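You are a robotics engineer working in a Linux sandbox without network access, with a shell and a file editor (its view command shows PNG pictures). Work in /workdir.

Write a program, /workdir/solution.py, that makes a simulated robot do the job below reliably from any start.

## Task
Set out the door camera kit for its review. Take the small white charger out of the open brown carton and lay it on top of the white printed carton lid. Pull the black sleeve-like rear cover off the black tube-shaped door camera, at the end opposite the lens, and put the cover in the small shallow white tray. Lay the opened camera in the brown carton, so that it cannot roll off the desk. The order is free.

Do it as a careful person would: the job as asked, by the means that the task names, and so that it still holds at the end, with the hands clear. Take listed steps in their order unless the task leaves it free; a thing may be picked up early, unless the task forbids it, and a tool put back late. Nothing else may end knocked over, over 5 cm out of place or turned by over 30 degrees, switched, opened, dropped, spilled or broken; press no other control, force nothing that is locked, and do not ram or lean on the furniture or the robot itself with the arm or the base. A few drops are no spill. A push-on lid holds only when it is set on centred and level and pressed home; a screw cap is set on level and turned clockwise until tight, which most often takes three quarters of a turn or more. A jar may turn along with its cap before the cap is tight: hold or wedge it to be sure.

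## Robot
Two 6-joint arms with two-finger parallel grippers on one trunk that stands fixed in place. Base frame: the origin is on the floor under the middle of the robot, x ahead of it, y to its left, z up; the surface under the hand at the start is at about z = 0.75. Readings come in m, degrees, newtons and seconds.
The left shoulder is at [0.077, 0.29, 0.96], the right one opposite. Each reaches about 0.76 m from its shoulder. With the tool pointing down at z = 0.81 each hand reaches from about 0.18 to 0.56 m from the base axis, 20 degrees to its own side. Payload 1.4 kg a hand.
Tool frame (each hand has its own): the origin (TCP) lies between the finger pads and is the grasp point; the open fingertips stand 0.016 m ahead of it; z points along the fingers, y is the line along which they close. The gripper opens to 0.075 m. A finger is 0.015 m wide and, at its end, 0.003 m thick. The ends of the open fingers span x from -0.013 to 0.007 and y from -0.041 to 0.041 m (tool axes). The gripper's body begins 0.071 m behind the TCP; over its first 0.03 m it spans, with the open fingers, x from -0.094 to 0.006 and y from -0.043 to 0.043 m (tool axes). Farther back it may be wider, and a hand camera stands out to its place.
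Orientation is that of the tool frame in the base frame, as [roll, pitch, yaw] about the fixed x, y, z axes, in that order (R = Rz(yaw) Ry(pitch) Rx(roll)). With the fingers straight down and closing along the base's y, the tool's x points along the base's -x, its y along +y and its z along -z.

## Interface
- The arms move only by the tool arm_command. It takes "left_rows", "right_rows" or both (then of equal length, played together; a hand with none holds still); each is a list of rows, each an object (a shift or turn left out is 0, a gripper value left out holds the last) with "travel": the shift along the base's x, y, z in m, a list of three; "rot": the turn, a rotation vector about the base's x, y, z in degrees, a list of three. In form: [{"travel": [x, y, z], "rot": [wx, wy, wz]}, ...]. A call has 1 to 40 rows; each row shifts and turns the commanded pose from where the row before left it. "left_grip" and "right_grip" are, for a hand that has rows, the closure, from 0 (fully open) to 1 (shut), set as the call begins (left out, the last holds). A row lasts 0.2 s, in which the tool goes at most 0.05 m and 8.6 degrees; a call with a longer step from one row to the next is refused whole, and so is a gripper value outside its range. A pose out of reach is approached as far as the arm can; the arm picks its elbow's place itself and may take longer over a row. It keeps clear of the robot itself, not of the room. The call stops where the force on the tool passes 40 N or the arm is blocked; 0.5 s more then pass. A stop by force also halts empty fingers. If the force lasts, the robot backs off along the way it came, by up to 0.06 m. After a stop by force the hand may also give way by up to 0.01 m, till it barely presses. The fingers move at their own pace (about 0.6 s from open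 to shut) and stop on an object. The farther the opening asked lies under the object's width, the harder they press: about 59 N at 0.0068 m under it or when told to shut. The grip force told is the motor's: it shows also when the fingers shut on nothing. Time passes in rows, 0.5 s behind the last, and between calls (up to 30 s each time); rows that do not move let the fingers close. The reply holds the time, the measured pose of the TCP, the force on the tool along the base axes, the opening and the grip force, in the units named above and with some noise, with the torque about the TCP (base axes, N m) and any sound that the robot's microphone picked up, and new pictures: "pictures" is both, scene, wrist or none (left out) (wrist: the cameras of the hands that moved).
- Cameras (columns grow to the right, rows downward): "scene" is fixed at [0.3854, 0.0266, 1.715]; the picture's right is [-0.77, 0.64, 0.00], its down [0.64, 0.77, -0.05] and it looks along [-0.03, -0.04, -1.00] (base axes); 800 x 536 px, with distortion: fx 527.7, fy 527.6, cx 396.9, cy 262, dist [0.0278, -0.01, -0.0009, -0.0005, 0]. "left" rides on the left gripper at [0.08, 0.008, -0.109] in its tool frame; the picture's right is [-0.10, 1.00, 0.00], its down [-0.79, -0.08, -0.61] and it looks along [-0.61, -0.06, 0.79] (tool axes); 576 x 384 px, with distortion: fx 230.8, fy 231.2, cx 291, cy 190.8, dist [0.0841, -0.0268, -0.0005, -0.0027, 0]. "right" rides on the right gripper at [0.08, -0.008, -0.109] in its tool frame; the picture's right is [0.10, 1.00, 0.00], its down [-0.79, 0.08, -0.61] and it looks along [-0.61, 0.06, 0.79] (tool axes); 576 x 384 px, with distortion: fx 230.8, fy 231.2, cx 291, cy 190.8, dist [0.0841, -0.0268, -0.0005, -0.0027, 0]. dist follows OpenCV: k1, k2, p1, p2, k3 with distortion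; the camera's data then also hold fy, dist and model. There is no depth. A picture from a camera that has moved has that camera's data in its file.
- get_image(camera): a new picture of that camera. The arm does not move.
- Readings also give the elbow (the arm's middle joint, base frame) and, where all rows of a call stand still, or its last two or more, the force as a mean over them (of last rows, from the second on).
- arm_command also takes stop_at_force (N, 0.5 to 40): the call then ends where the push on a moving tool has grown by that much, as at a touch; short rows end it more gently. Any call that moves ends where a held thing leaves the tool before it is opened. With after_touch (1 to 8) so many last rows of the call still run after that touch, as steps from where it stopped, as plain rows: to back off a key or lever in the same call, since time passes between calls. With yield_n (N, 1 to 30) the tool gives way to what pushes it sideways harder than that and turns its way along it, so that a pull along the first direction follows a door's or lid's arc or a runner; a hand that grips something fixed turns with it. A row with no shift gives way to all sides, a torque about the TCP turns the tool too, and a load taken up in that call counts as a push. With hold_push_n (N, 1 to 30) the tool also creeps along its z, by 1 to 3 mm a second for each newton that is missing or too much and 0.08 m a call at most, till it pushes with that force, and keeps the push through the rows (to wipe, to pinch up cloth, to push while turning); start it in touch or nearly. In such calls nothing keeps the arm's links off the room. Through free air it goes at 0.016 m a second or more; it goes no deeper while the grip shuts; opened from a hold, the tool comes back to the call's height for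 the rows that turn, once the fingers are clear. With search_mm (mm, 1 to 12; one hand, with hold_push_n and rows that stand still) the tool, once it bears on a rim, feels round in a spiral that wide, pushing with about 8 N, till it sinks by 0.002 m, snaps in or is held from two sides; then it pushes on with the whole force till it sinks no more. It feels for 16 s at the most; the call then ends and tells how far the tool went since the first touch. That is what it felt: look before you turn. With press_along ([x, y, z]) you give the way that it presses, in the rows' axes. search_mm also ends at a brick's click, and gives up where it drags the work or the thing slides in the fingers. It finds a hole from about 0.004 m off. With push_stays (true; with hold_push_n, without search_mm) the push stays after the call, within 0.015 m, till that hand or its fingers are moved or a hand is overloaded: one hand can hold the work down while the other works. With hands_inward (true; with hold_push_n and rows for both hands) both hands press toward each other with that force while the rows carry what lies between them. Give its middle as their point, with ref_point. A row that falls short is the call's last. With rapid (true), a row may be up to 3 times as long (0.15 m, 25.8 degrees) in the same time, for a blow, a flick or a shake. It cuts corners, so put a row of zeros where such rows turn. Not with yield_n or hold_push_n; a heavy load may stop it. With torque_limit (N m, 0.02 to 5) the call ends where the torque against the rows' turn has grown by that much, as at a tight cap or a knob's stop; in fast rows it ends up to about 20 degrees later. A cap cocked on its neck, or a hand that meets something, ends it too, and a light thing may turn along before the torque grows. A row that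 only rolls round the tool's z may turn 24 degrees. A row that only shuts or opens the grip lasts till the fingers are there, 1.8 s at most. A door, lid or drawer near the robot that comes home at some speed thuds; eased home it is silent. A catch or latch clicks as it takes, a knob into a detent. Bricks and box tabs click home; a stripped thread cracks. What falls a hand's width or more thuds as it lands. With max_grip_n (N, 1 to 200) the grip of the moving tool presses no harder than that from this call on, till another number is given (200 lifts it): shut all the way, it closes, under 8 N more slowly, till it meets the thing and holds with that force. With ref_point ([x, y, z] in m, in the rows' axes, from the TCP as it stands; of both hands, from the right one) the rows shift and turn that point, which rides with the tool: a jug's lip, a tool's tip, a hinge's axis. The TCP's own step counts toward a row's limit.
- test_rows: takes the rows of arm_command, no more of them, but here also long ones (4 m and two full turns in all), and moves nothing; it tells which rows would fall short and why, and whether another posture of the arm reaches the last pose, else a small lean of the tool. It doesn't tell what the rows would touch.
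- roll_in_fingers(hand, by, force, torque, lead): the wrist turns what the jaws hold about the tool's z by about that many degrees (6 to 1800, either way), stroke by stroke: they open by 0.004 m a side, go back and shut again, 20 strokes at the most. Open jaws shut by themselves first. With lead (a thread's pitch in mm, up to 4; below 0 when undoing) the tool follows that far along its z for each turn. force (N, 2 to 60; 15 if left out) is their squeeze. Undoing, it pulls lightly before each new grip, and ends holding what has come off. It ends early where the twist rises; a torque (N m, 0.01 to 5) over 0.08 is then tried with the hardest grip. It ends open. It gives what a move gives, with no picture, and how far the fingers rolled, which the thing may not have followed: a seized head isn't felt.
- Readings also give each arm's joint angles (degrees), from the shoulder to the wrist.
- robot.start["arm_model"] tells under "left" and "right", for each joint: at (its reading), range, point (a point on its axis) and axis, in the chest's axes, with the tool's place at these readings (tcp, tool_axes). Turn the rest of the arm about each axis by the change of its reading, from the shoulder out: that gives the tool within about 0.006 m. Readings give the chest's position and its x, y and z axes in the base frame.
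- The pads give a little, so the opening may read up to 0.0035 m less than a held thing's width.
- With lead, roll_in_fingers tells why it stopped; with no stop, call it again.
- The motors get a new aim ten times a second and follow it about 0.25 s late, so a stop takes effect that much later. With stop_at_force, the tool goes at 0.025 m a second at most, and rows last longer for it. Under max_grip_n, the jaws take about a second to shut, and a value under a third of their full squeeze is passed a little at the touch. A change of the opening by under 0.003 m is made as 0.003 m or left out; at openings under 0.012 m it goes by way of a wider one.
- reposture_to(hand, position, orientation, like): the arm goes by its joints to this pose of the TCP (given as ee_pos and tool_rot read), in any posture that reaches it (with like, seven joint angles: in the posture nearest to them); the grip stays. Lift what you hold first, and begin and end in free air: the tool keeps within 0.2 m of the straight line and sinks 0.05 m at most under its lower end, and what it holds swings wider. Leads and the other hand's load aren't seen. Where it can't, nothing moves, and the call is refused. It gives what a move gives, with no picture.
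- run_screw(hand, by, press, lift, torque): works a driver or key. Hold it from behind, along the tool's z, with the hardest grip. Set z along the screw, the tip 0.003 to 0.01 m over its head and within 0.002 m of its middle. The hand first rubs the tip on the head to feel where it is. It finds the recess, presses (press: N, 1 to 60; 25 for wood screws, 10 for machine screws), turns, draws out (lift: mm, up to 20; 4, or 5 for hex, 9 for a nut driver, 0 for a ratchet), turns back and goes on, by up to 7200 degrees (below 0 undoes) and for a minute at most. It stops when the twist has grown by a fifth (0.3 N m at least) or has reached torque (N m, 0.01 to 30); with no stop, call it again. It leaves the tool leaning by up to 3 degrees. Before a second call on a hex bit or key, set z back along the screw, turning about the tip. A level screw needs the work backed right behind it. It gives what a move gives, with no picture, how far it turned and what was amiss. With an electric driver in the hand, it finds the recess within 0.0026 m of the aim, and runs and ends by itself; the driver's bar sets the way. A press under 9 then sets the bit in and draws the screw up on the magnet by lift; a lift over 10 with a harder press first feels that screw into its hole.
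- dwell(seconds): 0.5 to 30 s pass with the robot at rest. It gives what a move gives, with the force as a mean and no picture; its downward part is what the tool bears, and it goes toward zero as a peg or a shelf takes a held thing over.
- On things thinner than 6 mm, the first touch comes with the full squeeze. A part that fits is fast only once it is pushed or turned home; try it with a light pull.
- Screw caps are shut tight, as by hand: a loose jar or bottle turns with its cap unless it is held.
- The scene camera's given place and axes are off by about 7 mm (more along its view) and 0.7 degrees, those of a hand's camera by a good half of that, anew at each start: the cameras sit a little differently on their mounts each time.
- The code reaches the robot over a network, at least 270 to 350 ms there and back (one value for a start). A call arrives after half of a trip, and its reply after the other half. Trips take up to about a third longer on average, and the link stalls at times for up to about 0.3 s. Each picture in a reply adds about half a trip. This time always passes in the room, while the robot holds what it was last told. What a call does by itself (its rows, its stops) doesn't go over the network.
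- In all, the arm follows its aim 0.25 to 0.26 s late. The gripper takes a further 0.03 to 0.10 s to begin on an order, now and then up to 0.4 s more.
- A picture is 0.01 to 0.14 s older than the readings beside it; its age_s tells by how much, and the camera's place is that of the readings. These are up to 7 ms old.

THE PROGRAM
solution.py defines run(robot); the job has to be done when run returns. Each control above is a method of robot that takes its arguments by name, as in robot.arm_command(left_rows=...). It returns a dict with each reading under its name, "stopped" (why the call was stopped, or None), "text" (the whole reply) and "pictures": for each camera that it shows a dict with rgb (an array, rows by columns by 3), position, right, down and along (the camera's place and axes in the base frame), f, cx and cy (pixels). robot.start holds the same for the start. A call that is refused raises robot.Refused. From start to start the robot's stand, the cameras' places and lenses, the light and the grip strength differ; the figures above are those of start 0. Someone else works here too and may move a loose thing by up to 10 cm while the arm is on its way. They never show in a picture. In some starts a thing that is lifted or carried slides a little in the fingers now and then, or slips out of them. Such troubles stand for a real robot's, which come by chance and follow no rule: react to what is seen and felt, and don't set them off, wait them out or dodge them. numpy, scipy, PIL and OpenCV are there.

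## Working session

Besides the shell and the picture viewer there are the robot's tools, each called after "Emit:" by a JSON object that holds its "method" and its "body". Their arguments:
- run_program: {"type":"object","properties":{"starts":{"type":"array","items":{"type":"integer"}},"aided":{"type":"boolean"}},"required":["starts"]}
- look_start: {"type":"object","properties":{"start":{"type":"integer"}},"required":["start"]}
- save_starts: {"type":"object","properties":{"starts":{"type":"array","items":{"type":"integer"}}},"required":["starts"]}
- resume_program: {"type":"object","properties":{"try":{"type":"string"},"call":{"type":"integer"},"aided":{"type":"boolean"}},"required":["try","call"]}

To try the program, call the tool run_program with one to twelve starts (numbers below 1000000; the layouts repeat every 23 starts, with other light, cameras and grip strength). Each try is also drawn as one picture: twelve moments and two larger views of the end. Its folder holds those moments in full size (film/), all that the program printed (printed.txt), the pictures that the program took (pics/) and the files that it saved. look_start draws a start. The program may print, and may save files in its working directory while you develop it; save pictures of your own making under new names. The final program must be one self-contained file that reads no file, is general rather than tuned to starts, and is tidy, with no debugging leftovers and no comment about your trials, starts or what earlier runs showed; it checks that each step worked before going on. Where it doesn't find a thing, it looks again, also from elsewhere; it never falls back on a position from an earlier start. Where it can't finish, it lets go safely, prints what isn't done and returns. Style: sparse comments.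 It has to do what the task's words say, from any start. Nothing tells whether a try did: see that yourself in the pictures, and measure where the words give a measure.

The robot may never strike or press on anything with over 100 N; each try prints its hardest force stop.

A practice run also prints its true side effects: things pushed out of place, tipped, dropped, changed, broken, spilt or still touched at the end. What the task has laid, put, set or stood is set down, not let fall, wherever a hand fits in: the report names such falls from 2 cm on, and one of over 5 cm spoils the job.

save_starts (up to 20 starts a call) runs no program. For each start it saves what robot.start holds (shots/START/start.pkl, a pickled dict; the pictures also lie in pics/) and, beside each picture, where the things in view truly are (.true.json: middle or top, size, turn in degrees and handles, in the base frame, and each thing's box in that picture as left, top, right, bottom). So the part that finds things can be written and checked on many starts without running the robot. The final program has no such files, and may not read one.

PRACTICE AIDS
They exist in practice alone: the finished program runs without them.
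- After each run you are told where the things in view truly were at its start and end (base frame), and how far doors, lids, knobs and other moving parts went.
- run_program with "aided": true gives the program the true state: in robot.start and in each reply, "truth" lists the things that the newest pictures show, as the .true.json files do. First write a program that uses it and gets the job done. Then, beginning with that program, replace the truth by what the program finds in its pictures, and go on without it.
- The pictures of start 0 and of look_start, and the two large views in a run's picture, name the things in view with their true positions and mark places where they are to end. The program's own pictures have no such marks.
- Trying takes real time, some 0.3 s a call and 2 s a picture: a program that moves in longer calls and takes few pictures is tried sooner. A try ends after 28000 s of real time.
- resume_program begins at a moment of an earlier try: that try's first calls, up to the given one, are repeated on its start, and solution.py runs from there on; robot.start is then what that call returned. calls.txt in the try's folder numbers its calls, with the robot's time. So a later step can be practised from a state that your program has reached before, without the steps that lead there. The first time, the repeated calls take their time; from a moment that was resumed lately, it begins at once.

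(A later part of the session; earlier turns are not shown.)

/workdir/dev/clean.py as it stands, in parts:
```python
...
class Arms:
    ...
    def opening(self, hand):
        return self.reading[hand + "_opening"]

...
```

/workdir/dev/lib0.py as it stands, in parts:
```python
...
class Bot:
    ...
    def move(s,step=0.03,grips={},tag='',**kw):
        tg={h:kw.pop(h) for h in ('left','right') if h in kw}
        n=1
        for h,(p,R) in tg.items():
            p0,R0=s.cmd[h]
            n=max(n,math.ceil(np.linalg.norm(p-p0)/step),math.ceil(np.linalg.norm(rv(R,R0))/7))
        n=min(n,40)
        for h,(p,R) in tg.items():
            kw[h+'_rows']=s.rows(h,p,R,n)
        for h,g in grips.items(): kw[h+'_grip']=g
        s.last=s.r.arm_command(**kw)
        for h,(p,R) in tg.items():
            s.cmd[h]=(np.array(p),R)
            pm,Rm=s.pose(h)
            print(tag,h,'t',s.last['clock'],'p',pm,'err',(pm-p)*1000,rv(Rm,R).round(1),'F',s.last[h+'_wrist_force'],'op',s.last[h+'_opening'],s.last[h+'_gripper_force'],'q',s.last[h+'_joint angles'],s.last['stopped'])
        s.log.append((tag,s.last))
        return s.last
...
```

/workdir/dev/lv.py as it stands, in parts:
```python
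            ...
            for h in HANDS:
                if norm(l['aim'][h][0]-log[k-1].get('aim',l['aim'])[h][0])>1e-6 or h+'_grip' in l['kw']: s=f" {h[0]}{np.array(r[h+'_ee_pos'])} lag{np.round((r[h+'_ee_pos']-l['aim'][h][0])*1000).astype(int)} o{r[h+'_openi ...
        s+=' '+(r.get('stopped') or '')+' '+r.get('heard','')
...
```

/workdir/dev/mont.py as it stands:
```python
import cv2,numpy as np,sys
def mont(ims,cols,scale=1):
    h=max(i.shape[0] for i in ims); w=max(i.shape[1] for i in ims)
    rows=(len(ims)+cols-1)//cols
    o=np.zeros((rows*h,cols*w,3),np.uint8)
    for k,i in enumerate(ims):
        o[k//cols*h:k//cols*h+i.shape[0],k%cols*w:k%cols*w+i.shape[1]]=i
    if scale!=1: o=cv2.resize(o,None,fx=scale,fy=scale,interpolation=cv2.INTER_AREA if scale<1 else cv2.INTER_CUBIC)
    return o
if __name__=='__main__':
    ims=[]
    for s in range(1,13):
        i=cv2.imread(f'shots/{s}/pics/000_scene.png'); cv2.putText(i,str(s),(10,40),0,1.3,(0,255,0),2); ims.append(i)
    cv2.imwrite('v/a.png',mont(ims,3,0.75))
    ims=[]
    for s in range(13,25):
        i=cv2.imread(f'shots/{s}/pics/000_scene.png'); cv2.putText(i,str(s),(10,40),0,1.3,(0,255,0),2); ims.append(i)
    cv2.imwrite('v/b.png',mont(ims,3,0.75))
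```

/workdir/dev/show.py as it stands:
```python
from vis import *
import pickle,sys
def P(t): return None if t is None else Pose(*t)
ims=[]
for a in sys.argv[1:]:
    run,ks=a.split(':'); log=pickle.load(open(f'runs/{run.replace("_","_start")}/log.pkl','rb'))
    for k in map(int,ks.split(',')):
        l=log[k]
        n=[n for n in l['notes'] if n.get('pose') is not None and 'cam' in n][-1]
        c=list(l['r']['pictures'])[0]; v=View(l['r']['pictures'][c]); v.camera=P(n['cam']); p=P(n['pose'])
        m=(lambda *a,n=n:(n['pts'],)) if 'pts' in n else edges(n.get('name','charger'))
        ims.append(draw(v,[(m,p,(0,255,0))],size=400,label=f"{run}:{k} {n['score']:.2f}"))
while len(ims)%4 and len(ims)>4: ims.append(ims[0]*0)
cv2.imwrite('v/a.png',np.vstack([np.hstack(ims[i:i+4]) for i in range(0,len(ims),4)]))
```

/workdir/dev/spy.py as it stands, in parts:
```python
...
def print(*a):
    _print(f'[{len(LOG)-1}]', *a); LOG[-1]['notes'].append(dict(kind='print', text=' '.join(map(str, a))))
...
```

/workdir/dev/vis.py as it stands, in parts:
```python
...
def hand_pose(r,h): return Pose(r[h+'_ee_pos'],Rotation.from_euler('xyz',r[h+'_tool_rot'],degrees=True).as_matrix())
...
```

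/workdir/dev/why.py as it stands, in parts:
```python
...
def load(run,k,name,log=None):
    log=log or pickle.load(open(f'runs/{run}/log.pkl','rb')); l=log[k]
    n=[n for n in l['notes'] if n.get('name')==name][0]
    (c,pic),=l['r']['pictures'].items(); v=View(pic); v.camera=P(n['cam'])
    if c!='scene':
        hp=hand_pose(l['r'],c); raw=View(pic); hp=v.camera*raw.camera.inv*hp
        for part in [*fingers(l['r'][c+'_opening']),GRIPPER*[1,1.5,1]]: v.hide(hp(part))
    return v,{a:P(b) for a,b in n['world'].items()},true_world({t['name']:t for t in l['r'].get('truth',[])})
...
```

View /workdir/v/a.png

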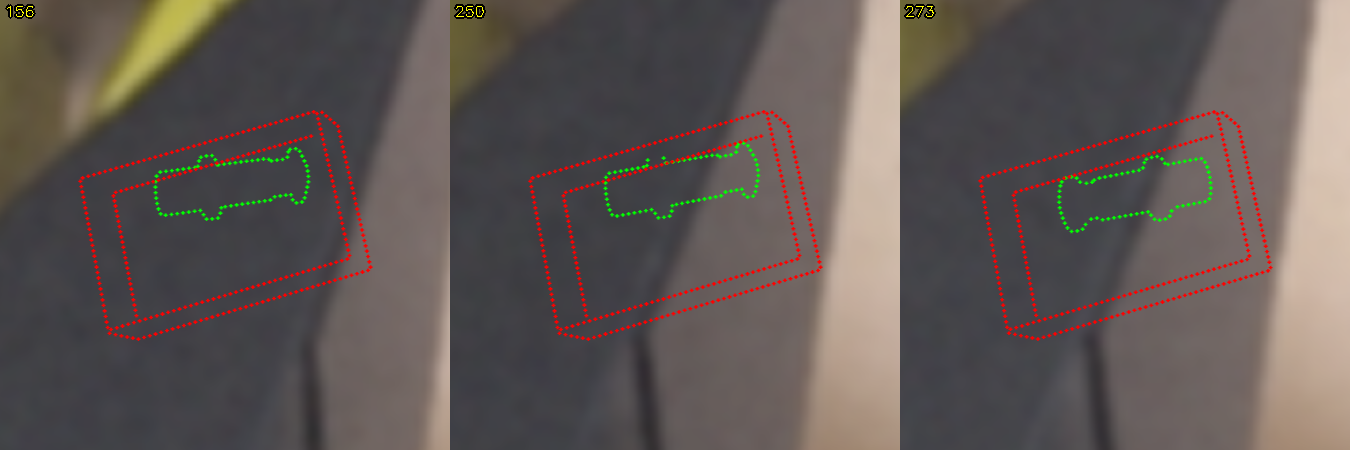

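Emit:
{"method": "run_program", "body": {"starts": [42,45,46,47,48,49,50,51,52,53], "aided": true}}

```text
start 42: the program ran to its end; ended at 178 s after 75 calls; force stops 0; side effects: none; picture: runs/023_start42/film.png
truly, at the start (base frame, m): usb charger middle [0.575, 0.217, 0.779], turned -135.0 degrees; carton lid middle [0.325, 0.0, 0.761], turned -135.0 degrees; door camera middle [0.503, 0.088, 0.767], turned 131.0 degrees; camera carton middle [0.586, 0.206, 0.775], turned -135.0 degrees; fisheye lens middle [0.472, 0.059, 0.765], turned -19.0 degrees; focus ring middle [0.479, 0.066, 0.765], turned to 60.0 degrees (shut 0.0, open 120.0); camera antenna middle [0.477, 0.08, 0.757], turned to 0.9 degrees (shut 0.0, open 90.0); rear cover middle [0.52, 0.105, 0.769], turned 131.0 degrees; parts tray middle [0.622, -0.028, 0.755], turned -135.0 degrees; power bank middle [0.329, -0.408, 0.761], turned -65.0 degrees
truly, at the end (base frame, m): usb charger middle [0.324, -0.007, 0.783], turned 152.0 degrees; carton lid middle [0.325, -0.001, 0.761], turned -135.0 degrees; door camera middle [0.603, 0.217, 0.769], turned 133.0 degrees; camera carton middle [0.583, 0.208, 0.775], turned -134.0 degrees; power bank button middle [0.312, -0.431, 0.773], slid to -0.0 (shut 0.0, open 0.002); mains switch middle [0.337, -0.625, 0.795], turned to -11.0 degrees (shut -11.0, open 11.0); power bank middle [0.329, -0.408, 0.761], turned -65.0 degrees; pen middle [0.177, -0.658, 0.755], turned -115.0 degrees; stubby screwdriver middle [0.226, -0.749, 0.766], turned -25.0 degrees; usb stick middle [0.318, -0.813, 0.754], turned -105.0 degrees; back leaf middle [0.604, -0.484, 0.81], turned to 28.0 degrees (shut 0.0, open 28.0); caution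 sign middle [0.604, -0.454, 0.81], turned 179.0 degrees
truly, parts that move: focus ring turns from 0 (shut) to 120 (open) degrees: 60 at the start, 59.5 to 60 on the way, 59.5 at the end; camera antenna turns from 0 (shut) to 90 (open) degrees: 0.9 at the start, 0.5 to 1 on the way, 0.9 at the end; back leaf turns from 0 (shut) to 28 (open) degrees: 28 at the start, 28 to 28 on the way, 28 at the end; power bank button slides from 0 (shut) to 2 (open) mm: -0 at the start, -0 to -0 on the way, -0 at the end; left mouse button turns from 0 (shut) to 2 (open) degrees: -0 at the start, -0 to -0 on the way, -0 at the end; scroll wheel turns from 0 (shut) to 360 (open) degrees: -0 at the start, -0 to -0 on the way, -0 at the end; right mouse button turns from 0 (shut) to 2 (open) degrees: -0 at the start, -0 to -0 on the way, -0 at the end; down arrow key slides from 0 (shut) to 2 (open) mm: -0 at the start, -0 to -0 on the way, -0 at the end
calls 76 cpu 16

start 45: the program ran to its end; ended at 201 s after 76 calls; force stops 0; side effects: none; picture: runs/023_start45/film.png
truly, at the start (base frame, m): usb charger middle [0.575, 0.217, 0.779], turned -135.0 degrees; carton lid middle [0.325, 0.0, 0.761], turned -135.0 degrees; door camera middle [0.503, 0.088, 0.767], turned 131.0 degrees; camera carton middle [0.586, 0.206, 0.775], turned -135.0 degrees; camera antenna middle [0.477, 0.08, 0.757], turned to 0.9 degrees (shut 0.0, open 90.0); focus ring middle [0.48, 0.066, 0.765], turned to 60.0 degrees (shut 0.0, open 120.0); fisheye lens middle [0.472, 0.059, 0.765], turned -19.0 degrees; rear cover middle [0.521, 0.105, 0.769], turned 131.0 degrees; power bank middle [0.329, -0.408, 0.761], turned -65.0 degrees; power bank button middle [0.312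, -0.431, 0.773], slid to -0.0 (shut 0.0, open 0.002)
truly, at the end (base frame, m): usb charger middle [0.318, -0.003, 0.783], turned 150.0 degrees; carton lid middle [0.323, 0.0, 0.761], turned -135.0 degrees; door camera middle [0.597, 0.209, 0.769], turned 132.0 degrees; camera carton middle [0.586, 0.206, 0.775], turned -135.0 degrees; power bank button middle [0.312, -0.431, 0.773], slid to -0.0 (shut 0.0, open 0.002); mains switch middle [0.336, -0.625, 0.795], turned to -11.0 degrees (shut -11.0, open 11.0); power bank middle [0.329, -0.408, 0.761], turned -65.0 degrees; pen middle [0.177, -0.658, 0.755], turned -115.0 degrees; stubby screwdriver middle [0.226, -0.75, 0.766], turned -25.0 degrees; usb stick middle [0.318, -0.813, 0.754], turned -105.0 degrees; back leaf middle [0.604, -0.484, 0.81], turned to 28.0 degrees (shut 0.0, open 28.0); caution sign middle [0.604, -0.454, 0.81], turned 179.0 degrees
truly, parts that move: camera antenna turns from 0 (shut) to 90 (open) degrees: 0.9 at the start, 0.8 to 1 on the way, 0.9 at the end; focus ring turns from 0 (shut) to 120 (open) degrees: 60 at the start, 60 to 60.1 on the way, 60.1 at the end; power bank button slides from 0 (shut) to 2 (open) mm: -0 at the start, -0 to -0 on the way, -0 at the end; back leaf turns from 0 (shut) to 28 (open) degrees: 28 at the start, 28 to 28 on the way, 28 at the end; left mouse button turns from 0 (shut) to 2 (open) degrees: -0 at the start, -0 to -0 on the way, -0 at the end; scroll wheel turns from 0 (shut) to 360 (open) degrees: -0 at the start, -0 to -0 on the way, -0 at the end; right mouse button turns from 0 (shut) to 2 (open) degrees: -0 at the start, -0 to -0 on the way, -0 at the end; down arrow key slides from 0 (shut) to 2 (open) mm: -0 at the start, -0 to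 -0 on the way, -0 at the end
calls 77 cpu 36

start 46: the program ran to its end; ended at 176 s after 78 calls; force stops 0; side effects: none; picture: runs/023_start46/film.png
truly, at the start (base frame, m): usb charger middle [0.539, 0.111, 0.779], turned -135.0 degrees; carton lid middle [0.29, -0.106, 0.761], turned -135.0 degrees; door camera middle [0.467, -0.018, 0.767], turned 131.0 degrees; camera carton middle [0.551, 0.1, 0.775], turned -135.0 degrees; fisheye lens middle [0.437, -0.047, 0.765], turned -19.0 degrees; focus ring middle [0.444, -0.04, 0.765], turned to 60.0 degrees (shut 0.0, open 120.0); camera antenna middle [0.441, -0.026, 0.757], turned to 0.9 degrees (shut 0.0, open 90.0); rear cover middle [0.485, -0.002, 0.769], turned 131.0 degrees; parts tray middle [0.587, -0.134, 0.755], turned -135.0 degrees; power bank middle [0.294, -0.514, 0.761], turned -65.0 degrees
truly, at the end (base frame, m): usb charger middle [0.283, -0.117, 0.783], turned 153.0 degrees; carton lid middle [0.29, -0.107, 0.761], turned -135.0 degrees; door camera middle [0.557, 0.11, 0.769], turned 130.0 degrees; camera carton middle [0.548, 0.101, 0.775], turned -136.0 degrees; power bank button middle [0.277, -0.537, 0.773], slid to -0.0 (shut 0.0, open 0.002); power bank middle [0.294, -0.514, 0.761], turned -65.0 degrees; mains switch middle [0.301, -0.731, 0.795], turned to -11.0 degrees (shut -11.0, open 11.0); pen middle [0.141, -0.764, 0.755], turned -115.0 degrees; caution sign middle [0.569, -0.56, 0.81], turned 179.0 degrees; back leaf middle [0.568, -0.59, 0.81], turned to 28.0 degrees (shut 0.0, open 28.0); stubby screwdriver middle [0.191, -0.856, 0.766], turned -25.0 degrees
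truly, parts that move: focus ring turns from 0 (shut) to 120 (open) degrees: 60 at the start, 58.5 to 60 on the way, 58.5 at the end; camera antenna turns from 0 (shut) to 90 (open) degrees: 0.9 at the start, 0.2 to 0.9 on the way, 0.9 at the end; back leaf turns from 0 (shut) to 28 (open) degrees: 28 at the start, 28 to 28 on the way, 28 at the end; left mouse button turns from 0 (shut) to 2 (open) degrees: -0 at the start, -0 to -0 on the way, -0 at the end; scroll wheel turns from 0 (shut) to 360 (open) degrees: -0 at the start, -0 to -0 on the way, -0 at the end; right mouse button turns from 0 (shut) to 2 (open) degrees: -0 at the start, -0 to -0 on the way, -0 at the end; down arrow key slides from 0 (shut) to 2 (open) mm: -0 at the start, -0 to -0 on the way, -0 at the end; left arrow key slides from 0 (shut) to 2 (open) mm: -0 at the start, -0 to -0 on the way, -0 at the end
calls 79 cpu 14

start 47: the program ran to its end; ended at 527 s after 225 calls; force stops 0; side effects: none; picture: runs/023_start47/film.png
truly, at the start (base frame, m): usb charger middle [0.539, 0.182, 0.779], turned -135.0 degrees; carton lid middle [0.29, -0.035, 0.761], turned -135.0 degrees; door camera middle [0.467, 0.052, 0.767], turned 131.0 degrees; camera carton middle [0.551, 0.171, 0.775], turned -135.0 degrees; fisheye lens middle [0.437, 0.023, 0.765], turned -19.0 degrees; focus ring middle [0.444, 0.03, 0.765], turned to 60.0 degrees (shut 0.0, open 120.0); camera antenna middle [0.441, 0.045, 0.757], turned to 0.9 degrees (shut 0.0, open 90.0); rear cover middle [0.485, 0.069, 0.769], turned 131.0 degrees; parts tray middle [0.587, -0.064, 0.755], turned -135.0 degrees; power bank middle [0.294, -0.443, 0.761], turned -65.0 degrees
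truly, at the end (base frame, m): usb charger middle [0.285, -0.042, 0.783], turned 132.0 degrees; carton lid middle [0.291, -0.037, 0.761], turned -135.0 degrees; door camera middle [0.556, 0.176, 0.769], turned -43.0 degrees; camera carton middle [0.547, 0.172, 0.775], turned -136.0 degrees; power bank button middle [0.277, -0.466, 0.773], slid to -0.0 (shut 0.0, open 0.002); power bank middle [0.294, -0.443, 0.761], turned -65.0 degrees; mains switch middle [0.301, -0.66, 0.795], turned to -11.0 degrees (shut -11.0, open 11.0); pen middle [0.142, -0.693, 0.755], turned -115.0 degrees; stubby screwdriver middle [0.191, -0.785, 0.766], turned -25.0 degrees; back leaf middle [0.568, -0.519, 0.81], turned to 28.0 degrees (shut 0.0, open 28.0); caution sign middle [0.569, -0.489, 0.81], turned 179.0 degrees; usb stick middle [0.283, -0.848, 0.754], turned -105.0 degrees
truly, parts that move: focus ring turns from 0 (shut) to 120 (open) degrees: 60 at the start, 58.9 to 60 on the way, 58.9 at the end; camera antenna turns from 0 (shut) to 90 (open) degrees: 0.9 at the start, 0.3 to 1.8 on the way, 0.9 at the end; mains switch turns from -11 (shut) to 11 (open) degrees: -11 at the start, -11 to -11 on the way, -11 at the end; back leaf turns from 0 (shut) to 28 (open) degrees: 28 at the start, 28 to 28 on the way, 28 at the end; left mouse button turns from 0 (shut) to 2 (open) degrees: -0 at the start, -0 to -0 on the way, -0 at the end; scroll wheel turns from 0 (shut) to 360 (open) degrees: -0 at the start, -0 to -0 on the way, -0 at the end; right mouse button turns from 0 (shut) to 2 (open) degrees: -0 at the start, -0 to -0 on the way, -0 at the end; power bank button slides from 0 (shut) to 2 (open) mm: -0 at the start, -0 to -0 on the way, -0 at the end
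where it was sent.
[145] Looking again: the right hand did not get where it was sent.
[147] Looking again: the right hand did not get where it was sent.
[149] Looking again: the right hand did not get where it was sent.
[151] Looking again: the right hand did not get where it was sent.
[153] Looking again: the right hand did not get where it was sent.
[155] Looking again: the right hand did not get where it was sent.
[157] Looking again: the right hand did not get where it was sent.
[159] Looking again: the right hand did not get where it was sent.
[161] Looking again: the right hand did not get where it was sent.
[163] Looking again: the right hand did not get where it was sent.
[165] Looking again: the right hand did not get where it was sent.
[167] Looking again: the right hand did not get where it was sent.
[169] Looking again: the right hand did not get where it was sent.
[171] Looking again: the right hand did not get where it was sent.
[173] Looking again: the right hand did not get where it was sent.
[175] Looking again: the right hand did not get where it was sent.
[177] Looking again: the right hand did not get where it was sent.
[179] Looking again: the right hand did not get where it was sent.
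[181] Looking again: the right hand did not get where it was sent.
[183] Looking again: the right hand did not get where it was sent.
[185] Looking again: the right hand did not get where it was sent.
[187] Looking again: the right hand did not get where it was sent.
[189] Looking again: the right hand did not get where it was sent.
[191] Looking again: the right hand did not get where it was sent.
[193] Looking again: the right hand did not get where it was sent.
[195] Looking again: the right hand did not get where it was sent.
[197] Looking again: the right hand did not get where it was sent.
[199] Looking again: the right hand did not get where it was sent.
[201] Looking again: the right hand did not get where it was sent.
[203] Looking again: the right hand did not get where it was sent.
[205] Looking again: the right hand did not get where it was sent.
[207] Looking again: the right hand did not get where it was sent.
[209] Looking again: the right hand did not get where it was sent.
[211] Looking again: the right hand did not get where it was sent.
[213] Looking again: the right hand did not get where it was sent.
[215] Looking again: the right hand did not get where it was sent.
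[225] Not done: the cover is not in or on the tray.
calls 226 cpu 37

start 48: the program ran to its end; ended at 186 s after 79 calls; force stops 0; side effects: none; picture: runs/023_start48/film.png
truly, at the start (base frame, m): usb charger middle [0.575, 0.217, 0.779], turned -135.0 degrees; carton lid middle [0.325, 0.0, 0.761], turned -135.0 degrees; door camera middle [0.503, 0.088, 0.767], turned 131.0 degrees; camera carton middle [0.586, 0.206, 0.775], turned -135.0 degrees; fisheye lens middle [0.472, 0.059, 0.765], turned -19.0 degrees; focus ring middle [0.479, 0.066, 0.765], turned to 60.0 degrees (shut 0.0, open 120.0); camera antenna middle [0.477, 0.08, 0.757], turned to 0.9 degrees (shut 0.0, open 90.0); rear cover middle [0.52, 0.105, 0.769], turned 131.0 degrees; parts tray middle [0.622, -0.028, 0.755], turned -135.0 degrees; power bank middle [0.329, -0.408, 0.761], turned -65.0 degrees
truly, at the end (base frame, m): usb charger middle [0.316, -0.009, 0.783], turned 152.0 degrees; carton lid middle [0.325, -0.003, 0.761], turned -135.0 degrees; door camera middle [0.603, 0.206, 0.769], turned 130.0 degrees; camera carton middle [0.587, 0.205, 0.775], turned -134.0 degrees; power bank button middle [0.312, -0.431, 0.773], slid to -0.0 (shut 0.0, open 0.002); mains switch middle [0.337, -0.625, 0.795], turned to -11.0 degrees (shut -11.0, open 11.0); power bank middle [0.329, -0.408, 0.761], turned -65.0 degrees; pen middle [0.177, -0.658, 0.755], turned -115.0 degrees; stubby screwdriver middle [0.226, -0.749, 0.766], turned -25.0 degrees; usb stick middle [0.318, -0.813, 0.754], turned -105.0 degrees; back leaf middle [0.604, -0.484, 0.81], turned to 28.0 degrees (shut 0.0, open 28.0); caution sign middle [0.604, -0.454, 0.81], turned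 179.0 degrees
truly, parts that move: focus ring turns from 0 (shut) to 120 (open) degrees: 60 at the start, 60 to 60.1 on the way, 60.1 at the end; camera antenna turns from 0 (shut) to 90 (open) degrees: 0.9 at the start, 0.9 to 1.4 on the way, 0.9 at the end; power bank button slides from 0 (shut) to 2 (open) mm: -0 at the start, -0 to -0 on the way, -0 at the end; back leaf turns from 0 (shut) to 28 (open) degrees: 28 at the start, 28 to 28 on the way, 28 at the end; left mouse button turns from 0 (shut) to 2 (open) degrees: -0 at the start, -0 to -0 on the way, -0 at the end; scroll wheel turns from 0 (shut) to 360 (open) degrees: -0 at the start, -0 to -0 on the way, -0 at the end; right mouse button turns from 0 (shut) to 2 (open) degrees: -0 at the start, -0 to -0 on the way, -0 at the end; left arrow key slides from 0 (shut) to 2 (open) mm: -0 at the start, -0 to -0 on the way, -0 at the end
calls 80 cpu 14

start 49: the program ran to its end; ended at 195 s after 78 calls; force stops 0; side effects: none; picture: runs/023_start49/film.png
truly, at the start (base frame, m): usb charger middle [0.539, 0.111, 0.779], turned -135.0 degrees; carton lid middle [0.29, -0.106, 0.761], turned -135.0 degrees; door camera middle [0.467, -0.018, 0.767], turned 131.0 degrees; camera carton middle [0.551, 0.1, 0.775], turned -135.0 degrees; fisheye lens middle [0.437, -0.047, 0.765], turned -19.0 degrees; focus ring middle [0.444, -0.04, 0.765], turned to 60.0 degrees (shut 0.0, open 120.0); camera antenna middle [0.441, -0.026, 0.757], turned to 0.9 degrees (shut 0.0, open 90.0); rear cover middle [0.485, -0.001, 0.769], turned 131.0 degrees; parts tray middle [0.587, -0.134, 0.755], turned -135.0 degrees; power bank middle [0.294, -0.514, 0.761], turned -65.0 degrees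; usb cable middle [0.651, -0.251, 0.755]; twist tie middle [0.659, -0.251, 0.756]
truly, at the end (base frame, m): usb charger middle [0.285, -0.113, 0.783], turned 134.0 degrees; carton lid middle [0.29, -0.108, 0.761], turned -135.0 degrees; door camera middle [0.559, 0.097, 0.769], turned 137.0 degrees; camera carton middle [0.551, 0.098, 0.775], turned -134.0 degrees; power bank button middle [0.277, -0.537, 0.773], slid to -0.0 (shut 0.0, open 0.002); power bank middle [0.294, -0.514, 0.761], turned -65.0 degrees; mains switch middle [0.301, -0.731, 0.795], turned to -11.0 degrees (shut -11.0, open 11.0); caution sign middle [0.569, -0.56, 0.81], turned 179.0 degrees; pen middle [0.142, -0.764, 0.755], turned -115.0 degrees; back leaf middle [0.568, -0.59, 0.81], turned to 28.0 degrees (shut 0.0, open 28.0); stubby screwdriver middle [0.191, -0.856, 0.766], turned -25.0 degrees
truly, parts that move: focus ring turns from 0 (shut) to 120 (open) degrees: 60 at the start, 59.9 to 60 on the way, 59.9 at the end; camera antenna turns from 0 (shut) to 90 (open) degrees: 0.9 at the start, 0.2 to 1.5 on the way, 0.9 at the end; back leaf turns from 0 (shut) to 28 (open) degrees: 28 at the start, 28 to 28 on the way, 28 at the end; power bank button slides from 0 (shut) to 2 (open) mm: -0 at the start, -0 to -0 on the way, -0 at the end; left mouse button turns from 0 (shut) to 2 (open) degrees: -0 at the start, -0 to -0 on the way, -0 at the end; scroll wheel turns from 0 (shut) to 360 (open) degrees: -0 at the start, -0 to -0 on the way, -0 at the end; right mouse button turns from 0 (shut) to 2 (open) degrees: -0 at the start, -0 to -0 on the way, -0 at the end; down arrow key slides from 0 (shut) to 2 (open) mm: -0 at the start, -0 to -0 on the way, -0 at the end
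calls 79 cpu 30

start 50: the program ran to its end; ended at 188 s after 80 calls; force stops 0; side effects: none; picture: runs/023_start50/film.png
truly, at the start (base frame, m): usb charger middle [0.539, 0.182, 0.779], turned -135.0 degrees; carton lid middle [0.29, -0.035, 0.761], turned -135.0 degrees; door camera middle [0.467, 0.052, 0.767], turned 131.0 degrees; camera carton middle [0.551, 0.171, 0.775], turned -135.0 degrees; rear cover middle [0.485, 0.069, 0.769], turned 131.0 degrees; camera antenna middle [0.441, 0.045, 0.757], turned to 0.9 degrees (shut 0.0, open 90.0); fisheye lens middle [0.437, 0.023, 0.765], turned -19.0 degrees; focus ring middle [0.444, 0.03, 0.765], turned to 60.0 degrees (shut 0.0, open 120.0); parts tray middle [0.587, -0.064, 0.755], turned -135.0 degrees
truly, at the end (base frame, m): usb charger middle [0.286, -0.042, 0.783], turned 150.0 degrees; carton lid middle [0.29, -0.036, 0.761], turned -135.0 degrees; door camera middle [0.56, 0.18, 0.769], turned 132.0 degrees; camera carton middle [0.551, 0.171, 0.775], turned -135.0 degrees; power bank button middle [0.277, -0.467, 0.773], slid to -0.0 (shut 0.0, open 0.002); power bank middle [0.294, -0.443, 0.761], turned -65.0 degrees; mains switch middle [0.301, -0.66, 0.795], turned to -11.0 degrees (shut -11.0, open 11.0); pen middle [0.141, -0.693, 0.755], turned -115.0 degrees; stubby screwdriver middle [0.191, -0.785, 0.766], turned -25.0 degrees; back leaf middle [0.568, -0.519, 0.81], turned to 28.0 degrees (shut 0.0, open 28.0); caution sign middle [0.569, -0.489, 0.81], turned 179.0 degrees; usb stick middle [0.283, -0.849, 0.754], turned -105.0 degrees
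truly, parts that move: camera antenna turns from 0 (shut) to 90 (open) degrees: 0.9 at the start, 0.2 to 0.9 on the way, 0.9 at the end; focus ring turns from 0 (shut) to 120 (open) degrees: 60 at the start, 58.1 to 60 on the way, 58.1 at the end; power bank button slides from 0 (shut) to 2 (open) mm: -0 at the start, -0 to -0 on the way, -0 at the end; mains switch turns from -11 (shut) to 11 (open) degrees: -11 at the start, -11 to -11 on the way, -11 at the end; back leaf turns from 0 (shut) to 28 (open) degrees: 28 at the start, 28 to 28 on the way, 28 at the end; left mouse button turns from 0 (shut) to 2 (open) degrees: -0 at the start, -0 to -0 on the way, -0 at the end; scroll wheel turns from 0 (shut) to 360 (open) degrees: -0 at the start, -0 to -0 on the way, -0 at the end; right mouse button turns from 0 (shut) to 2 (open) degrees: -0 at the start, -0 to -0 on the way, -0 at the end
calls 81 cpu 15

start 51: the program ran to its end; ended at 192 s after 79 calls; force stops 0; side effects: none; picture: runs/023_start51/film.png
truly, at the start (base frame, m): usb charger middle [0.575, 0.217, 0.779], turned -135.0 degrees; carton lid middle [0.325, 0.0, 0.761], turned -135.0 degrees; door camera middle [0.503, 0.088, 0.767], turned 131.0 degrees; camera carton middle [0.586, 0.206, 0.775], turned -135.0 degrees; camera antenna middle [0.477, 0.08, 0.757], turned to 0.9 degrees (shut 0.0, open 90.0); focus ring middle [0.479, 0.066, 0.765], turned to 60.0 degrees (shut 0.0, open 120.0); fisheye lens middle [0.472, 0.059, 0.765], turned -19.0 degrees; rear cover middle [0.52, 0.105, 0.769], turned 131.0 degrees; power bank middle [0.329, -0.408, 0.761], turned -65.0 degrees; parts tray middle [0.622, -0.028, 0.755], turned -135.0 degrees
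truly, at the end (base frame, m): usb charger middle [0.323, -0.005, 0.783], turned 148.0 degrees; carton lid middle [0.326, -0.002, 0.761], turned -135.0 degrees; door camera middle [0.601, 0.21, 0.769], turned 123.0 degrees; camera carton middle [0.586, 0.206, 0.775], turned -135.0 degrees; power bank button middle [0.312, -0.431, 0.773], slid to -0.0 (shut 0.0, open 0.002); mains switch middle [0.337, -0.625, 0.795], turned to -11.0 degrees (shut -11.0, open 11.0); power bank middle [0.329, -0.408, 0.761], turned -65.0 degrees; pen middle [0.177, -0.658, 0.755], turned -115.0 degrees; stubby screwdriver middle [0.226, -0.749, 0.766], turned -25.0 degrees; usb stick middle [0.318, -0.813, 0.754], turned -105.0 degrees; back leaf middle [0.604, -0.484, 0.81], turned to 28.0 degrees (shut 0.0, open 28.0); caution sign middle [0.604, -0.454, 0.81], turned 179.0 degrees
truly, parts that move: camera antenna turns from 0 (shut) to 90 (open) degrees: 0.9 at the start, 0.7 to 0.9 on the way, 0.9 at the end; focus ring turns from 0 (shut) to 120 (open) degrees: 60 at the start, 60 to 60.2 on the way, 60.1 at the end; mains switch turns from -11 (shut) to 11 (open) degrees: -11 at the start, -11 to -11 on the way, -11 at the end; back leaf turns from 0 (shut) to 28 (open) degrees: 28 at the start, 28 to 28 on the way, 28 at the end; left mouse button turns from 0 (shut) to 2 (open) degrees: -0 at the start, -0 to -0 on the way, -0 at the end; scroll wheel turns from 0 (shut) to 360 (open) degrees: -0 at the start, -0 to -0 on the way, -0 at the end; right mouse button turns from 0 (shut) to 2 (open) degrees: -0 at the start, -0 to -0 on the way, -0 at the end; power bank button slides from 0 (shut) to 2 (open) mm: -0 at the start, -0 to -0 on the way, -0 at the end
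calls 80 cpu 16

start 52: the program ran to its end; ended at 183 s after 80 calls; force stops 0; side effects: none; picture: runs/023_start52/film.png
truly, at the start (base frame, m): usb charger middle [0.539, 0.182, 0.779], turned -135.0 degrees; carton lid middle [0.29, -0.035, 0.761], turned -135.0 degrees; door camera middle [0.467, 0.052, 0.767], turned 131.0 degrees; camera carton middle [0.551, 0.171, 0.775], turned -135.0 degrees; fisheye lens middle [0.437, 0.023, 0.765], turned -19.0 degrees; focus ring middle [0.444, 0.03, 0.765], turned to 60.0 degrees (shut 0.0, open 120.0); camera antenna middle [0.441, 0.045, 0.757], turned to 0.9 degrees (shut 0.0, open 90.0); rear cover middle [0.485, 0.069, 0.769], turned 131.0 degrees; parts tray middle [0.587, -0.064, 0.755], turned -135.0 degrees
truly, at the end (base frame, m): usb charger middle [0.282, -0.039, 0.783], turned 136.0 degrees; carton lid middle [0.291, -0.037, 0.761], turned -135.0 degrees; door camera middle [0.558, 0.176, 0.769], turned 132.0 degrees; camera carton middle [0.549, 0.172, 0.775], turned -135.0 degrees; power bank button middle [0.277, -0.466, 0.773], slid to -0.0 (shut 0.0, open 0.002); power bank middle [0.294, -0.443, 0.761], turned -65.0 degrees; mains switch middle [0.301, -0.66, 0.795], turned to -11.0 degrees (shut -11.0, open 11.0); pen middle [0.142, -0.693, 0.755], turned -115.0 degrees; stubby screwdriver middle [0.191, -0.785, 0.766], turned -25.0 degrees; caution sign middle [0.569, -0.489, 0.81], turned 179.0 degrees; back leaf middle [0.568, -0.519, 0.81], turned to 28.0 degrees (shut 0.0, open 28.0); usb stick middle [0.283, -0.848, 0.754], turned -105.0 degrees
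truly, parts that move: focus ring turns from 0 (shut) to 120 (open) degrees: 60 at the start, 59.4 to 60 on the way, 59.4 at the end; camera antenna turns from 0 (shut) to 90 (open) degrees: 0.9 at the start, 0.5 to 0.9 on the way, 0.9 at the end; power bank button slides from 0 (shut) to 2 (open) mm: -0 at the start, -0 to -0 on the way, -0 at the end; back leaf turns from 0 (shut) to 28 (open) degrees: 28 at the start, 28 to 28 on the way, 28 at the end; left mouse button turns from 0 (shut) to 2 (open) degrees: -0 at the start, -0 to -0 on the way, -0 at the end; scroll wheel turns from 0 (shut) to 360 (open) degrees: -0 at the start, -0 to -0 on the way, -0 at the end; right mouse button turns from 0 (shut) to 2 (open) degrees: -0 at the start, -0 to -0 on the way, -0 at the end; down arrow key slides from 0 (shut) to 2 (open) mm: -0 at the start, -0 to -0 on the way, -0 at the end
calls 81 cpu 16

start 53: the program ran to its end; ended at 275 s after 122 calls; force stops 7, the hardest at 40 N; side effects: none; picture: runs/023_start53/film.png
truly, at the start (base frame, m): usb charger middle [0.575, 0.217, 0.779], turned -135.0 degrees; carton lid middle [0.325, 0.0, 0.761], turned -135.0 degrees; door camera middle [0.503, 0.088, 0.767], turned 131.0 degrees; camera carton middle [0.586, 0.206, 0.775], turned -135.0 degrees; fisheye lens middle [0.472, 0.059, 0.765], turned -19.0 degrees; focus ring middle [0.479, 0.066, 0.765], turned to 60.0 degrees (shut 0.0, open 120.0); camera antenna middle [0.477, 0.08, 0.757], turned to 0.9 degrees (shut 0.0, open 90.0); rear cover middle [0.52, 0.105, 0.769], turned 131.0 degrees; power bank middle [0.329, -0.408, 0.761], turned -65.0 degrees; power bank button middle [0.312, -0.431, 0.773], slid to -0.0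 (shut 0.0, open 0.002); parts tray middle [0.622, -0.028, 0.755], turned -135.0 degrees
truly, at the end (base frame, m): usb charger middle [0.326, 0.0, 0.783], turned 136.0 degrees; carton lid middle [0.325, 0.0, 0.761], turned -135.0 degrees; door camera middle [0.602, 0.226, 0.769], turned 138.0 degrees; camera carton middle [0.579, 0.218, 0.775], turned -130.0 degrees; power bank button middle [0.312, -0.431, 0.773], slid to -0.0 (shut 0.0, open 0.002); power bank middle [0.329, -0.408, 0.761], turned -65.0 degrees; mains switch middle [0.337, -0.625, 0.795], turned to -11.0 degrees (shut -11.0, open 11.0); pen middle [0.177, -0.658, 0.755], turned -115.0 degrees; stubby screwdriver middle [0.226, -0.749, 0.766], turned -25.0 degrees; back leaf middle [0.604, -0.484, 0.81], turned to 28.0 degrees (shut 0.0, open 28.0); caution sign middle [0.604, -0.454, 0.81], turned 179.0 degrees
truly, parts that move: focus ring turns from 0 (shut) to 120 (open) degrees: 60 at the start, 59.6 to 60 on the way, 59.6 at the end; camera antenna turns from 0 (shut) to 90 (open) degrees: 0.9 at the start, 0.6 to 0.9 on the way, 0.9 at the end; power bank button slides from 0 (shut) to 2 (open) mm: -0 at the start, -0 to -0 on the way, -0 at the end; back leaf turns from 0 (shut) to 28 (open) degrees: 28 at the start, 28 to 28 on the way, 28 at the end; left mouse button turns from 0 (shut) to 2 (open) degrees: -0 at the start, -0 to -0 on the way, -0 at the end; scroll wheel turns from 0 (shut) to 360 (open) degrees: -0 at the start, -0 to -0 on the way, -0 at the end; right mouse button turns from 0 (shut) to 2 (open) degrees: -0 at the start, -0 to -0 on the way, -0 at the end; down arrow key slides from 0 (shut) to 2 (open) mm: -0 at the start, -0 to -0 on the way, -0 at the end
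[10] Looking again: the arm was stopped: stopped in row 1 (left hand): the force on the tool passed its limit at 40 N (the readings are from after the stop); the commanded pose is now the measured one.
[20] Looking again: the arm was stopped: stopped in row 3 (left hand): the force on the tool passed its limit at 40 N (the readings are from after the stop); the commanded pose is now the measured one.
[78] Looking again: the arm was stopped: stopped in row 3 (left hand): the force on the tool passed its limit at 40 N (the readings are from after the stop); the commanded pose is now the measured one.
[79] Looking again: the arm was stopped: stopped in row 3 (left hand): the force on the tool passed its limit at 40 N (the readings are from after the stop); the commanded pose is now the measured one.
[86] Looking again: the arm was stopped: stopped in row 2 (left hand): the force on the tool passed its limit at 40 N (the readings are from after the stop); the commanded pose is now the measured one.
[87] Looking again: the arm was stopped: stopped in row 6 (left hand): the force on the tool passed its limit at 40 N (the readings are from after the stop); the commanded pose is now the measured one.
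[94] Looking again: the arm was stopped: stopped in row 3 (left hand): the force on the tool passed its limit at 40 N (the readings are from after the stop); the commanded pose is now the measured one.
calls 123 cpu 24
```

```bash
cd /workdir && python3 dev/lv.py 023_start47 0 118 | cut -c1-330 | sed 's/the commanded pose is now the measured one//g' | grep -v "survey/view" | tail -42
```

```text
4 pick:charger/plan_grasp/confirm/inspect:charger/view  |carton 0.67 d[11 -1 2] h-2 |charge 0.95 d[ 5 -1 0] h0  
6 pick:charger/plan_grasp/confirm/inspect:charger/view  |carton 0.71 d[ 7 -6 1] h-2 |charge 1.02 d[ 2 -5 0] h-1  
9 pick:charger/follow/view  |charge 0.97 d[ 2 -7 1] h-2  
11 pick:charger/follow/view  |charge 0.98 d[ 0 -7 1] h-2  
18 pd:charger/line_up/confirm/inspect:lid/view  |lid 0.95 d[ -3 -17  7] h-2 |lid 0.95 d[ -3 -17  8] h-2  
21 pd:charger/line_up/view  |lid 0.91 d[ -1 -13  4] h-1  
29 pd:charger/inspect:charger/view  |lid 0.95 d[ -3 -18  7] h-1 |charge 0.00 |onlid 1.00 d[ -4 -11  7] h-178  
33 pick:camera/plan_grasp/confirm/inspect:camera/view  |camera 0.83 d[ 6 -9 -1] h-2  
36 pick:camera/follow/view  |camera 0.70 d[ 3 -9 0] h-2  
38 pick:camera/follow/view  |camera 0.72 d[ 1 -10  2] h-1  
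43 pull_cover/take_cover/travel  !!Looking again: the camera slipped out. stopped in row 7 (left hand): the held thing left the tool;  
47 pick:camera/plan_grasp/confirm/inspect:camera/view  |camera 0.86 d[ 10 -12 -3] h-3  
50 pick:camera/follow/view  |camera 0.78 d[ 1 -13  3] h-1  
52 pick:camera/follow/view  |camera 0.85 d[ 1 -12  4] h-1  
62 pull_cover/take_cover/view  |camera 0.79 d[ -3 -26  2] h-12  
64 pull_cover/take_cover/view  |camera 0.84 d[ -7 -25  2] h-4  
68 pull_cover/shift   pop
71 pd:opened camera/line_up/confirm/inspect:carton/view  |carton 0.76 d[ 9 -4 0] h-1  
74 pd:opened camera/line_up/view  |carton 0.75 d[ 4 -7 4] h-1  
82 pd:opened camera/inspect:opened camera/view  |carton 0.64 d[13 2 4] h-1 |opened 0.75 d[ 3 -7 -3] h-6  
85 pd:cover/line_up/confirm/inspect:tray/view  |tray 0.96 d[-5 3 1] h-3  
88 pd:cover/line_up/view  |tray 0.97 d[-3 2 0] h-3  
96 pd:cover/inspect:cover/view  |tray 0.84 d[-4 2 2] h-4 |cover 0.89 d[ 1 0 -4] h177  
100 pick:cover/plan_grasp/confirm/inspect:cover/view  |cover 0.81 d[-2 -9 4] h180  
103 pick:cover/plan_grasp/confirm/inspect:cover/view  |cover 0.97 d[-1 5 -5] h177  
106 pick:cover/follow/view  |cover 0.89 d[ 0 2 -1] h178  
108 pick:cover/follow/view  |cover 0.86 d[ 0 2 -1] h178  
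114 pd:cover/line_up/confirm/inspect:tray/travel   right hand out of reach, approached as far as the arm can: row 17 (row 17: the arm is stretched; short by 0.032 m and 1.0 degrees)
115 pd:cover/line_up/confirm/inspect:tray/travel  !!Looking again: the right hand did not get where it was sent.  right hand out of reach, approached as far as the arm can: row 7 (row 7: the arm is stretched; short by 0.034 m and 0.0 degrees)
116 pd:cover/line_up/confirm/inspect:tray/travel   right hand out of reach, approached as far as the arm can: row 6 (row 6: the arm is stretched; short by 0.033 m and 0.0 degrees)
117 pd:cover/line_up/confirm/inspect:tray/travel  !!Looking again: the right hand did not get where it was sent.  right hand out of reach, approached as far as the arm can: row 6 (row 6: the arm is stretched; short by 0.038 m and 0.0 degrees)
```

```bash
cd /workdir && cat > dev/f.py <<'EOF'
from vis import *
import pickle,sys
log=pickle.load(open(f'runs/{sys.argv[1].replace("_","_start")}/log.pkl','rb')); h=sys.argv[2]
for rng in sys.argv[3:]:
  a,b=map(int,rng.split('-'))
  for k in range(a,b+1):
    l=log[k]; r=l['r']
    if h+'_ee_pos' not in r: continue
    p=hand_pose(r,h); aim=l.get('aim',{}).get(h,(p.p,p.R))
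    print(k,'/'.join(l['tag'].split('/')[-2:])[-24:],round(r['clock']),np.round(p.p,3),'aim',np.round((aim[0]-p.p)*1000).astype(int),'F',np.round(r[h+'_wrist_force']).astype(int),'op',round(r[h+'_opening']*1000),'q',np.round(r[h+'_joint angles']).astype(int),'STOP' if r.get('stopped') else '')
EOF
python3 dev/f.py 023_53 left 4-12 18-21 74-80 84-88 92-96
```

```text
4 inspect:charger/view 15 [0.555 0.226 0.905] aim [-1 -3 -1] F [-10   1  -3] op 75 q [ 10  49   0  52  64  86 -34] 
5 pick:charger/travel 19 [0.561 0.223 0.856] aim [ 3 -1 -2] F [-12   1   0] op 68 q [ 10  65   0  33  74  86 -28] 
6 pick:charger/settle 20 [0.567 0.221 0.851] aim [-1  0  0] F [-7  1 -1] op 68 q [ 10  66   0  31  74  85 -27] 
7 follow/view 21 [0.567 0.221 0.852] aim [-1  0  0] F [-3  1 -1] op 68 q [ 10  66   0  31  74  85 -27] 
8 pick:charger/settle 23 [0.576 0.22  0.821] aim [-2  3  2] F [-16   2  -3] op 68 q [ 10  71   0  28  71  85 -28] 
9 follow/view 24 [0.57  0.222 0.814] aim [4 1 9] F [-34   5  -6] op 68 q [ 10  71   0  30  72  85 -28] 
10 sink/settle 26 [0.568 0.222 0.802] aim [13  2 16] F [13 -2 -1] op 68 q [ 10  72   0  30  71  85 -28] STOP
11 survey/stand_by 31 [0.245 0.503 0.989] aim [-5 -3 -9] F [4 2 2] op 68 q [-47   0   0 102  68  90  -2] 
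18 pick:charger/settle 47 [0.574 0.223 0.811] aim [ -6   1 -15] F [-11   3   0] op 68 q [ 12  72   0  28  71  94 -25] 
19 follow/view 48 [0.572 0.223 0.811] aim [ -4   0 -15] F [-11   3   1] op 68 q [ 12  72   0  28  71  94 -25] 
20 sink/settle 50 [0.56  0.226 0.774] aim [12 -3  3] F [ 4 -2 -2] op 68 q [ 12  76   0  29  71  94 -25] STOP
21 survey/stand_by 56 [0.245 0.502 0.987] aim [-5 -2 -7] F [3 2 2] op 68 q [-47  -1   0 103  66  90  -2] 
74 line_up/travel 180 [0.566 0.218 0.825] aim [13 -1 13] F [14 -2  0] op 22 q [ 11  65   0  38  72 108  65] 
75 line_up/settle 182 [0.579 0.218 0.835] aim [14 -2 16] F [ 9 -2 -2] op 22 q [ 11  65   0  38  70 108  65] 
76 line_up/view 183 [0.58  0.217 0.835] aim [13 -1 16] F [ 8 -2 -2] op 22 q [ 11  65   0  38  70 108  65] 
77 lay/settle 185 [0.612 0.21  0.86 ] aim [-5  2 -3] F [-9  2 -1] op 22 q [ 11  71   0  20  74 108  65] 
78 lay/settle 186 [0.607 0.212 0.814] aim [-19   3  -6] F [ 3 -1 -3] op 22 q [ 11  72   0  28  68 109  65] STOP
79 inspect:carton/travel 188 [0.589 0.215 0.812] aim [-29  -5  91] F [13 -3 -1] op 22 q [ 11  71   0  31  71 109  65] STOP
80 inspect:carton/travel 191 [0.558 0.209 0.891] aim [ 3  0 12] F [16 -3  0] op 22 q [ 10  56   0  41  75 102  65] 
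84 line_up/view 197 [0.584 0.214 0.844] aim [0 0 2] F [ 0  1 -2] op 22 q [ 11  64   0  37  70 108  66] 
85 lay/settle 200 [0.609 0.208 0.865] aim [-15   2 -22] F [-9  1 -2] op 22 q [ 11  68   0  24  73 108  66] 
86 lay/settle 201 [0.612 0.209 0.82 ] aim [-18   2  -8] F [ 9 -3 -2] op 22 q [ 11  72   0  27  68 108  65] STOP
87 inspect:carton/travel 203 [0.603 0.209 0.856] aim [-41  -1  47] F [ 2 -1 -1] op 22 q [ 11  68   0  27  72 107  65] STOP
88 inspect:carton/travel 205 [0.556 0.208 0.891] aim [ 6  0 13] F [14 -3  0] op 22 q [ 10  55   0  42  74 102  66] 
92 line_up/view 212 [0.577 0.217 0.831] aim [ 3 -2  3] F [ 4 -2 -1] op 22 q [ 11  62   0  44  66 108  66] 
93 lay/settle 214 [0.605 0.211 0.848] aim [ -3  -1 -15] F [-10   3   0] op 22 q [ 11  71   0  22  75 108  66] 
94 lay/settle 215 [0.606 0.212 0.808] aim [-6  0 -8] F [-4  1 -5] op 22 q [ 11  75   0  24  71 109  66] STOP
95 inspect:carton/travel 218 [0.56  0.206 0.903] aim [-3  3  1] F [14 -2  2] op 22 q [ 10  53   0  45  72 102  66] 
96 inspect:carton/view 219 [0.562 0.206 0.904] aim [-5  3  0] F [12 -3  1] op 22 q [ 10  53   0  45  71 102  66] 
```

```bash
cd /workdir && python3 dev/lv.py 023_start47 96 104 | cut -c1-420; python3 dev/f.py 023_47 right 93-95 108-117 214-225; python3 dev/show.py 023_47:96,98,100,106
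```

```text
96 pd:cover/inspect:cover/view  |tray 0.84 d[-4 2 2] h-4 |cover 0.89 d[ 1 0 -4] h177  
98 survey/view  |carton 0.79 d[ 0 11 0] h1 |lid 0.93 d[ 2 12 0] h0 |tray 0.65 [ 0.585 -0.047  0.75 ] |tray 0.68 [0.785 0.158 0.75 ] |tray 0.68 [0.785 0.158 0.75 ] |charge 0.00 |onlid 1.00 d[ 9 11 0] h-177 |opened 0.78 [0.559 0.189 0.769] |cover 0.11 [0.827 0.14  0.766] |cover 0.81 [ 0.589 -0.041  0.765]  
100 pick:cover/plan_grasp/confirm/inspect:cover/view  |cover 0.81 d[-2 -9 4] h180  
103 pick:cover/plan_grasp/confirm/inspect:cover/view  |cover 0.97 d[-1 5 -5] h177  
93 lay/settle 216 [ 0.586 -0.06   0.772] aim [ -4  -4 -15] F [-3 -1  4] op 30 q [ 22  55   0  83   0  76 -15] 
94 lay/release 218 [ 0.586 -0.06   0.772] aim [ -4  -4 -15] F [-1  0  2] op 42 q [ 22  55   0  83   0  76 -15] 
95 inspect:cover/travel 222 [ 0.559 -0.086  0.902] aim [-2  0 -4] F [-6 -2 -1] op 42 q [ 22  53   0  46  56  82 -18] 
108 follow/view 267 [ 0.595 -0.055  0.812] aim [ -2  -3 -11] F [-2  0  1] op 60 q [ 23  62   0  51  36  82 -14] 
109 sink/settle 269 [ 0.588 -0.058  0.78 ] aim [ -2  -2 -10] F [-7 -2  2] op 60 q [ 23  64   0  54  33  81 -15] 
110 sink/settle 271 [ 0.59  -0.056  0.776] aim [ -3  -3 -15] F [-10  -4   3] op 60 q [ 23  65   0  54  32  81 -15] 
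111 sink/settle 272 [ 0.592 -0.056  0.776] aim [ -6  -4 -20] F [-7 -4  5] op 60 q [ 23  65   0  53  32  81 -15] 
112 sink/settle 273 [ 0.592 -0.055  0.776] aim [ -8  -6 -24] F [-1  0  5] op 60 q [ 23  65   0  53  32  81 -15] 
113 pick:cover/grip 274 [ 0.594 -0.055  0.775] aim [-10  -6 -24] F [1 0 4] op 30 q [ 23  65   0  54  31  82 -15] 
114 inspect:tray/travel 279 [0.617 0.034 0.872] aim [96 79  4] F [-5 -3  1] op 29 q [30 74  0 18 46 88 -2] 
115 inspect:tray/travel 281 [0.62  0.049 0.873] aim [94 64  3] F [-3 -2  1] op 29 q [32 75  0 18 42 89 -1] 
116 inspect:tray/travel 284 [0.618 0.051 0.876] aim [95 62  0] F [-3 -2  1] op 29 q [32 73  0 22 40 90  0] 
117 inspect:tray/travel 286 [0.618 0.053 0.873] aim [95 60  3] F [-1 -1  1] op 29 q [32 75  0 17 43 90  0] 
214 inspect:tray/travel 502 [0.618 0.053 0.879] aim [95 60 -3] F [-4 -2  1] op 29 q [32 72  0 23 40 90  0] 
215 inspect:tray/travel 504 [0.618 0.053 0.874] aim [96 60  2] F [-4 -3  0] op 29 q [32 73  0 23 40 90  0] 
216 put_down:cover/travel 507 [ 0.453 -0.003  0.833] aim [-5  1 -2] F [1 0 3] op 29 q [37 37  0 93 18 90  0] 
217 put_down:cover/settle 508 [ 0.447 -0.005  0.825] aim [-4  4  4] F [0 0 0] op 29 q [37 36  0 95 17 90  0] 
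218 lay/settle 510 [ 0.447 -0.001  0.827] aim [-2  4  8] F [4 4 0] op 29 q [38 36  0 95 17 90  0] 
219 lay/settle 511 [0.451 0.001 0.809] aim [-5  2  0] F [0 0 2] op 29 q [38 39  0 96 12 90  0] 
220 lay/settle 513 [ 0.448 -0.001  0.788] aim [-4  1 -2] F [-1 -1  1] op 29 q [38 41  0 98  9 90  0] 
221 lay/settle 514 [ 0.448 -0.001  0.784] aim [ -5   0 -12] F [-6 -4  9] op 29 q [38 41  0 98  8 90  0] 
222 lay/release 516 [ 0.448 -0.001  0.773] aim [-4  0 -1] F [0 0 3] op 42 q [38 43  0 98  7 90  0] 
223 inspect:cover/travel 520 [ 0.445 -0.006  0.905] aim [-2  1  1] F [-6 -4 -2] op 42 q [37 55  0 41 74 90  0] 
224 inspect:cover/view 521 [ 0.445 -0.006  0.905] aim [-2  1  1] F [-7 -4 -1] op 42 q [37 55  0 41 74 90  0] 
225 finish/stand_by 527 [ 0.24  -0.502  0.973] aim [0 2 7] F [ 1  1 -1] op 42 q [-48   1   0 105  65  90  -3] 
```

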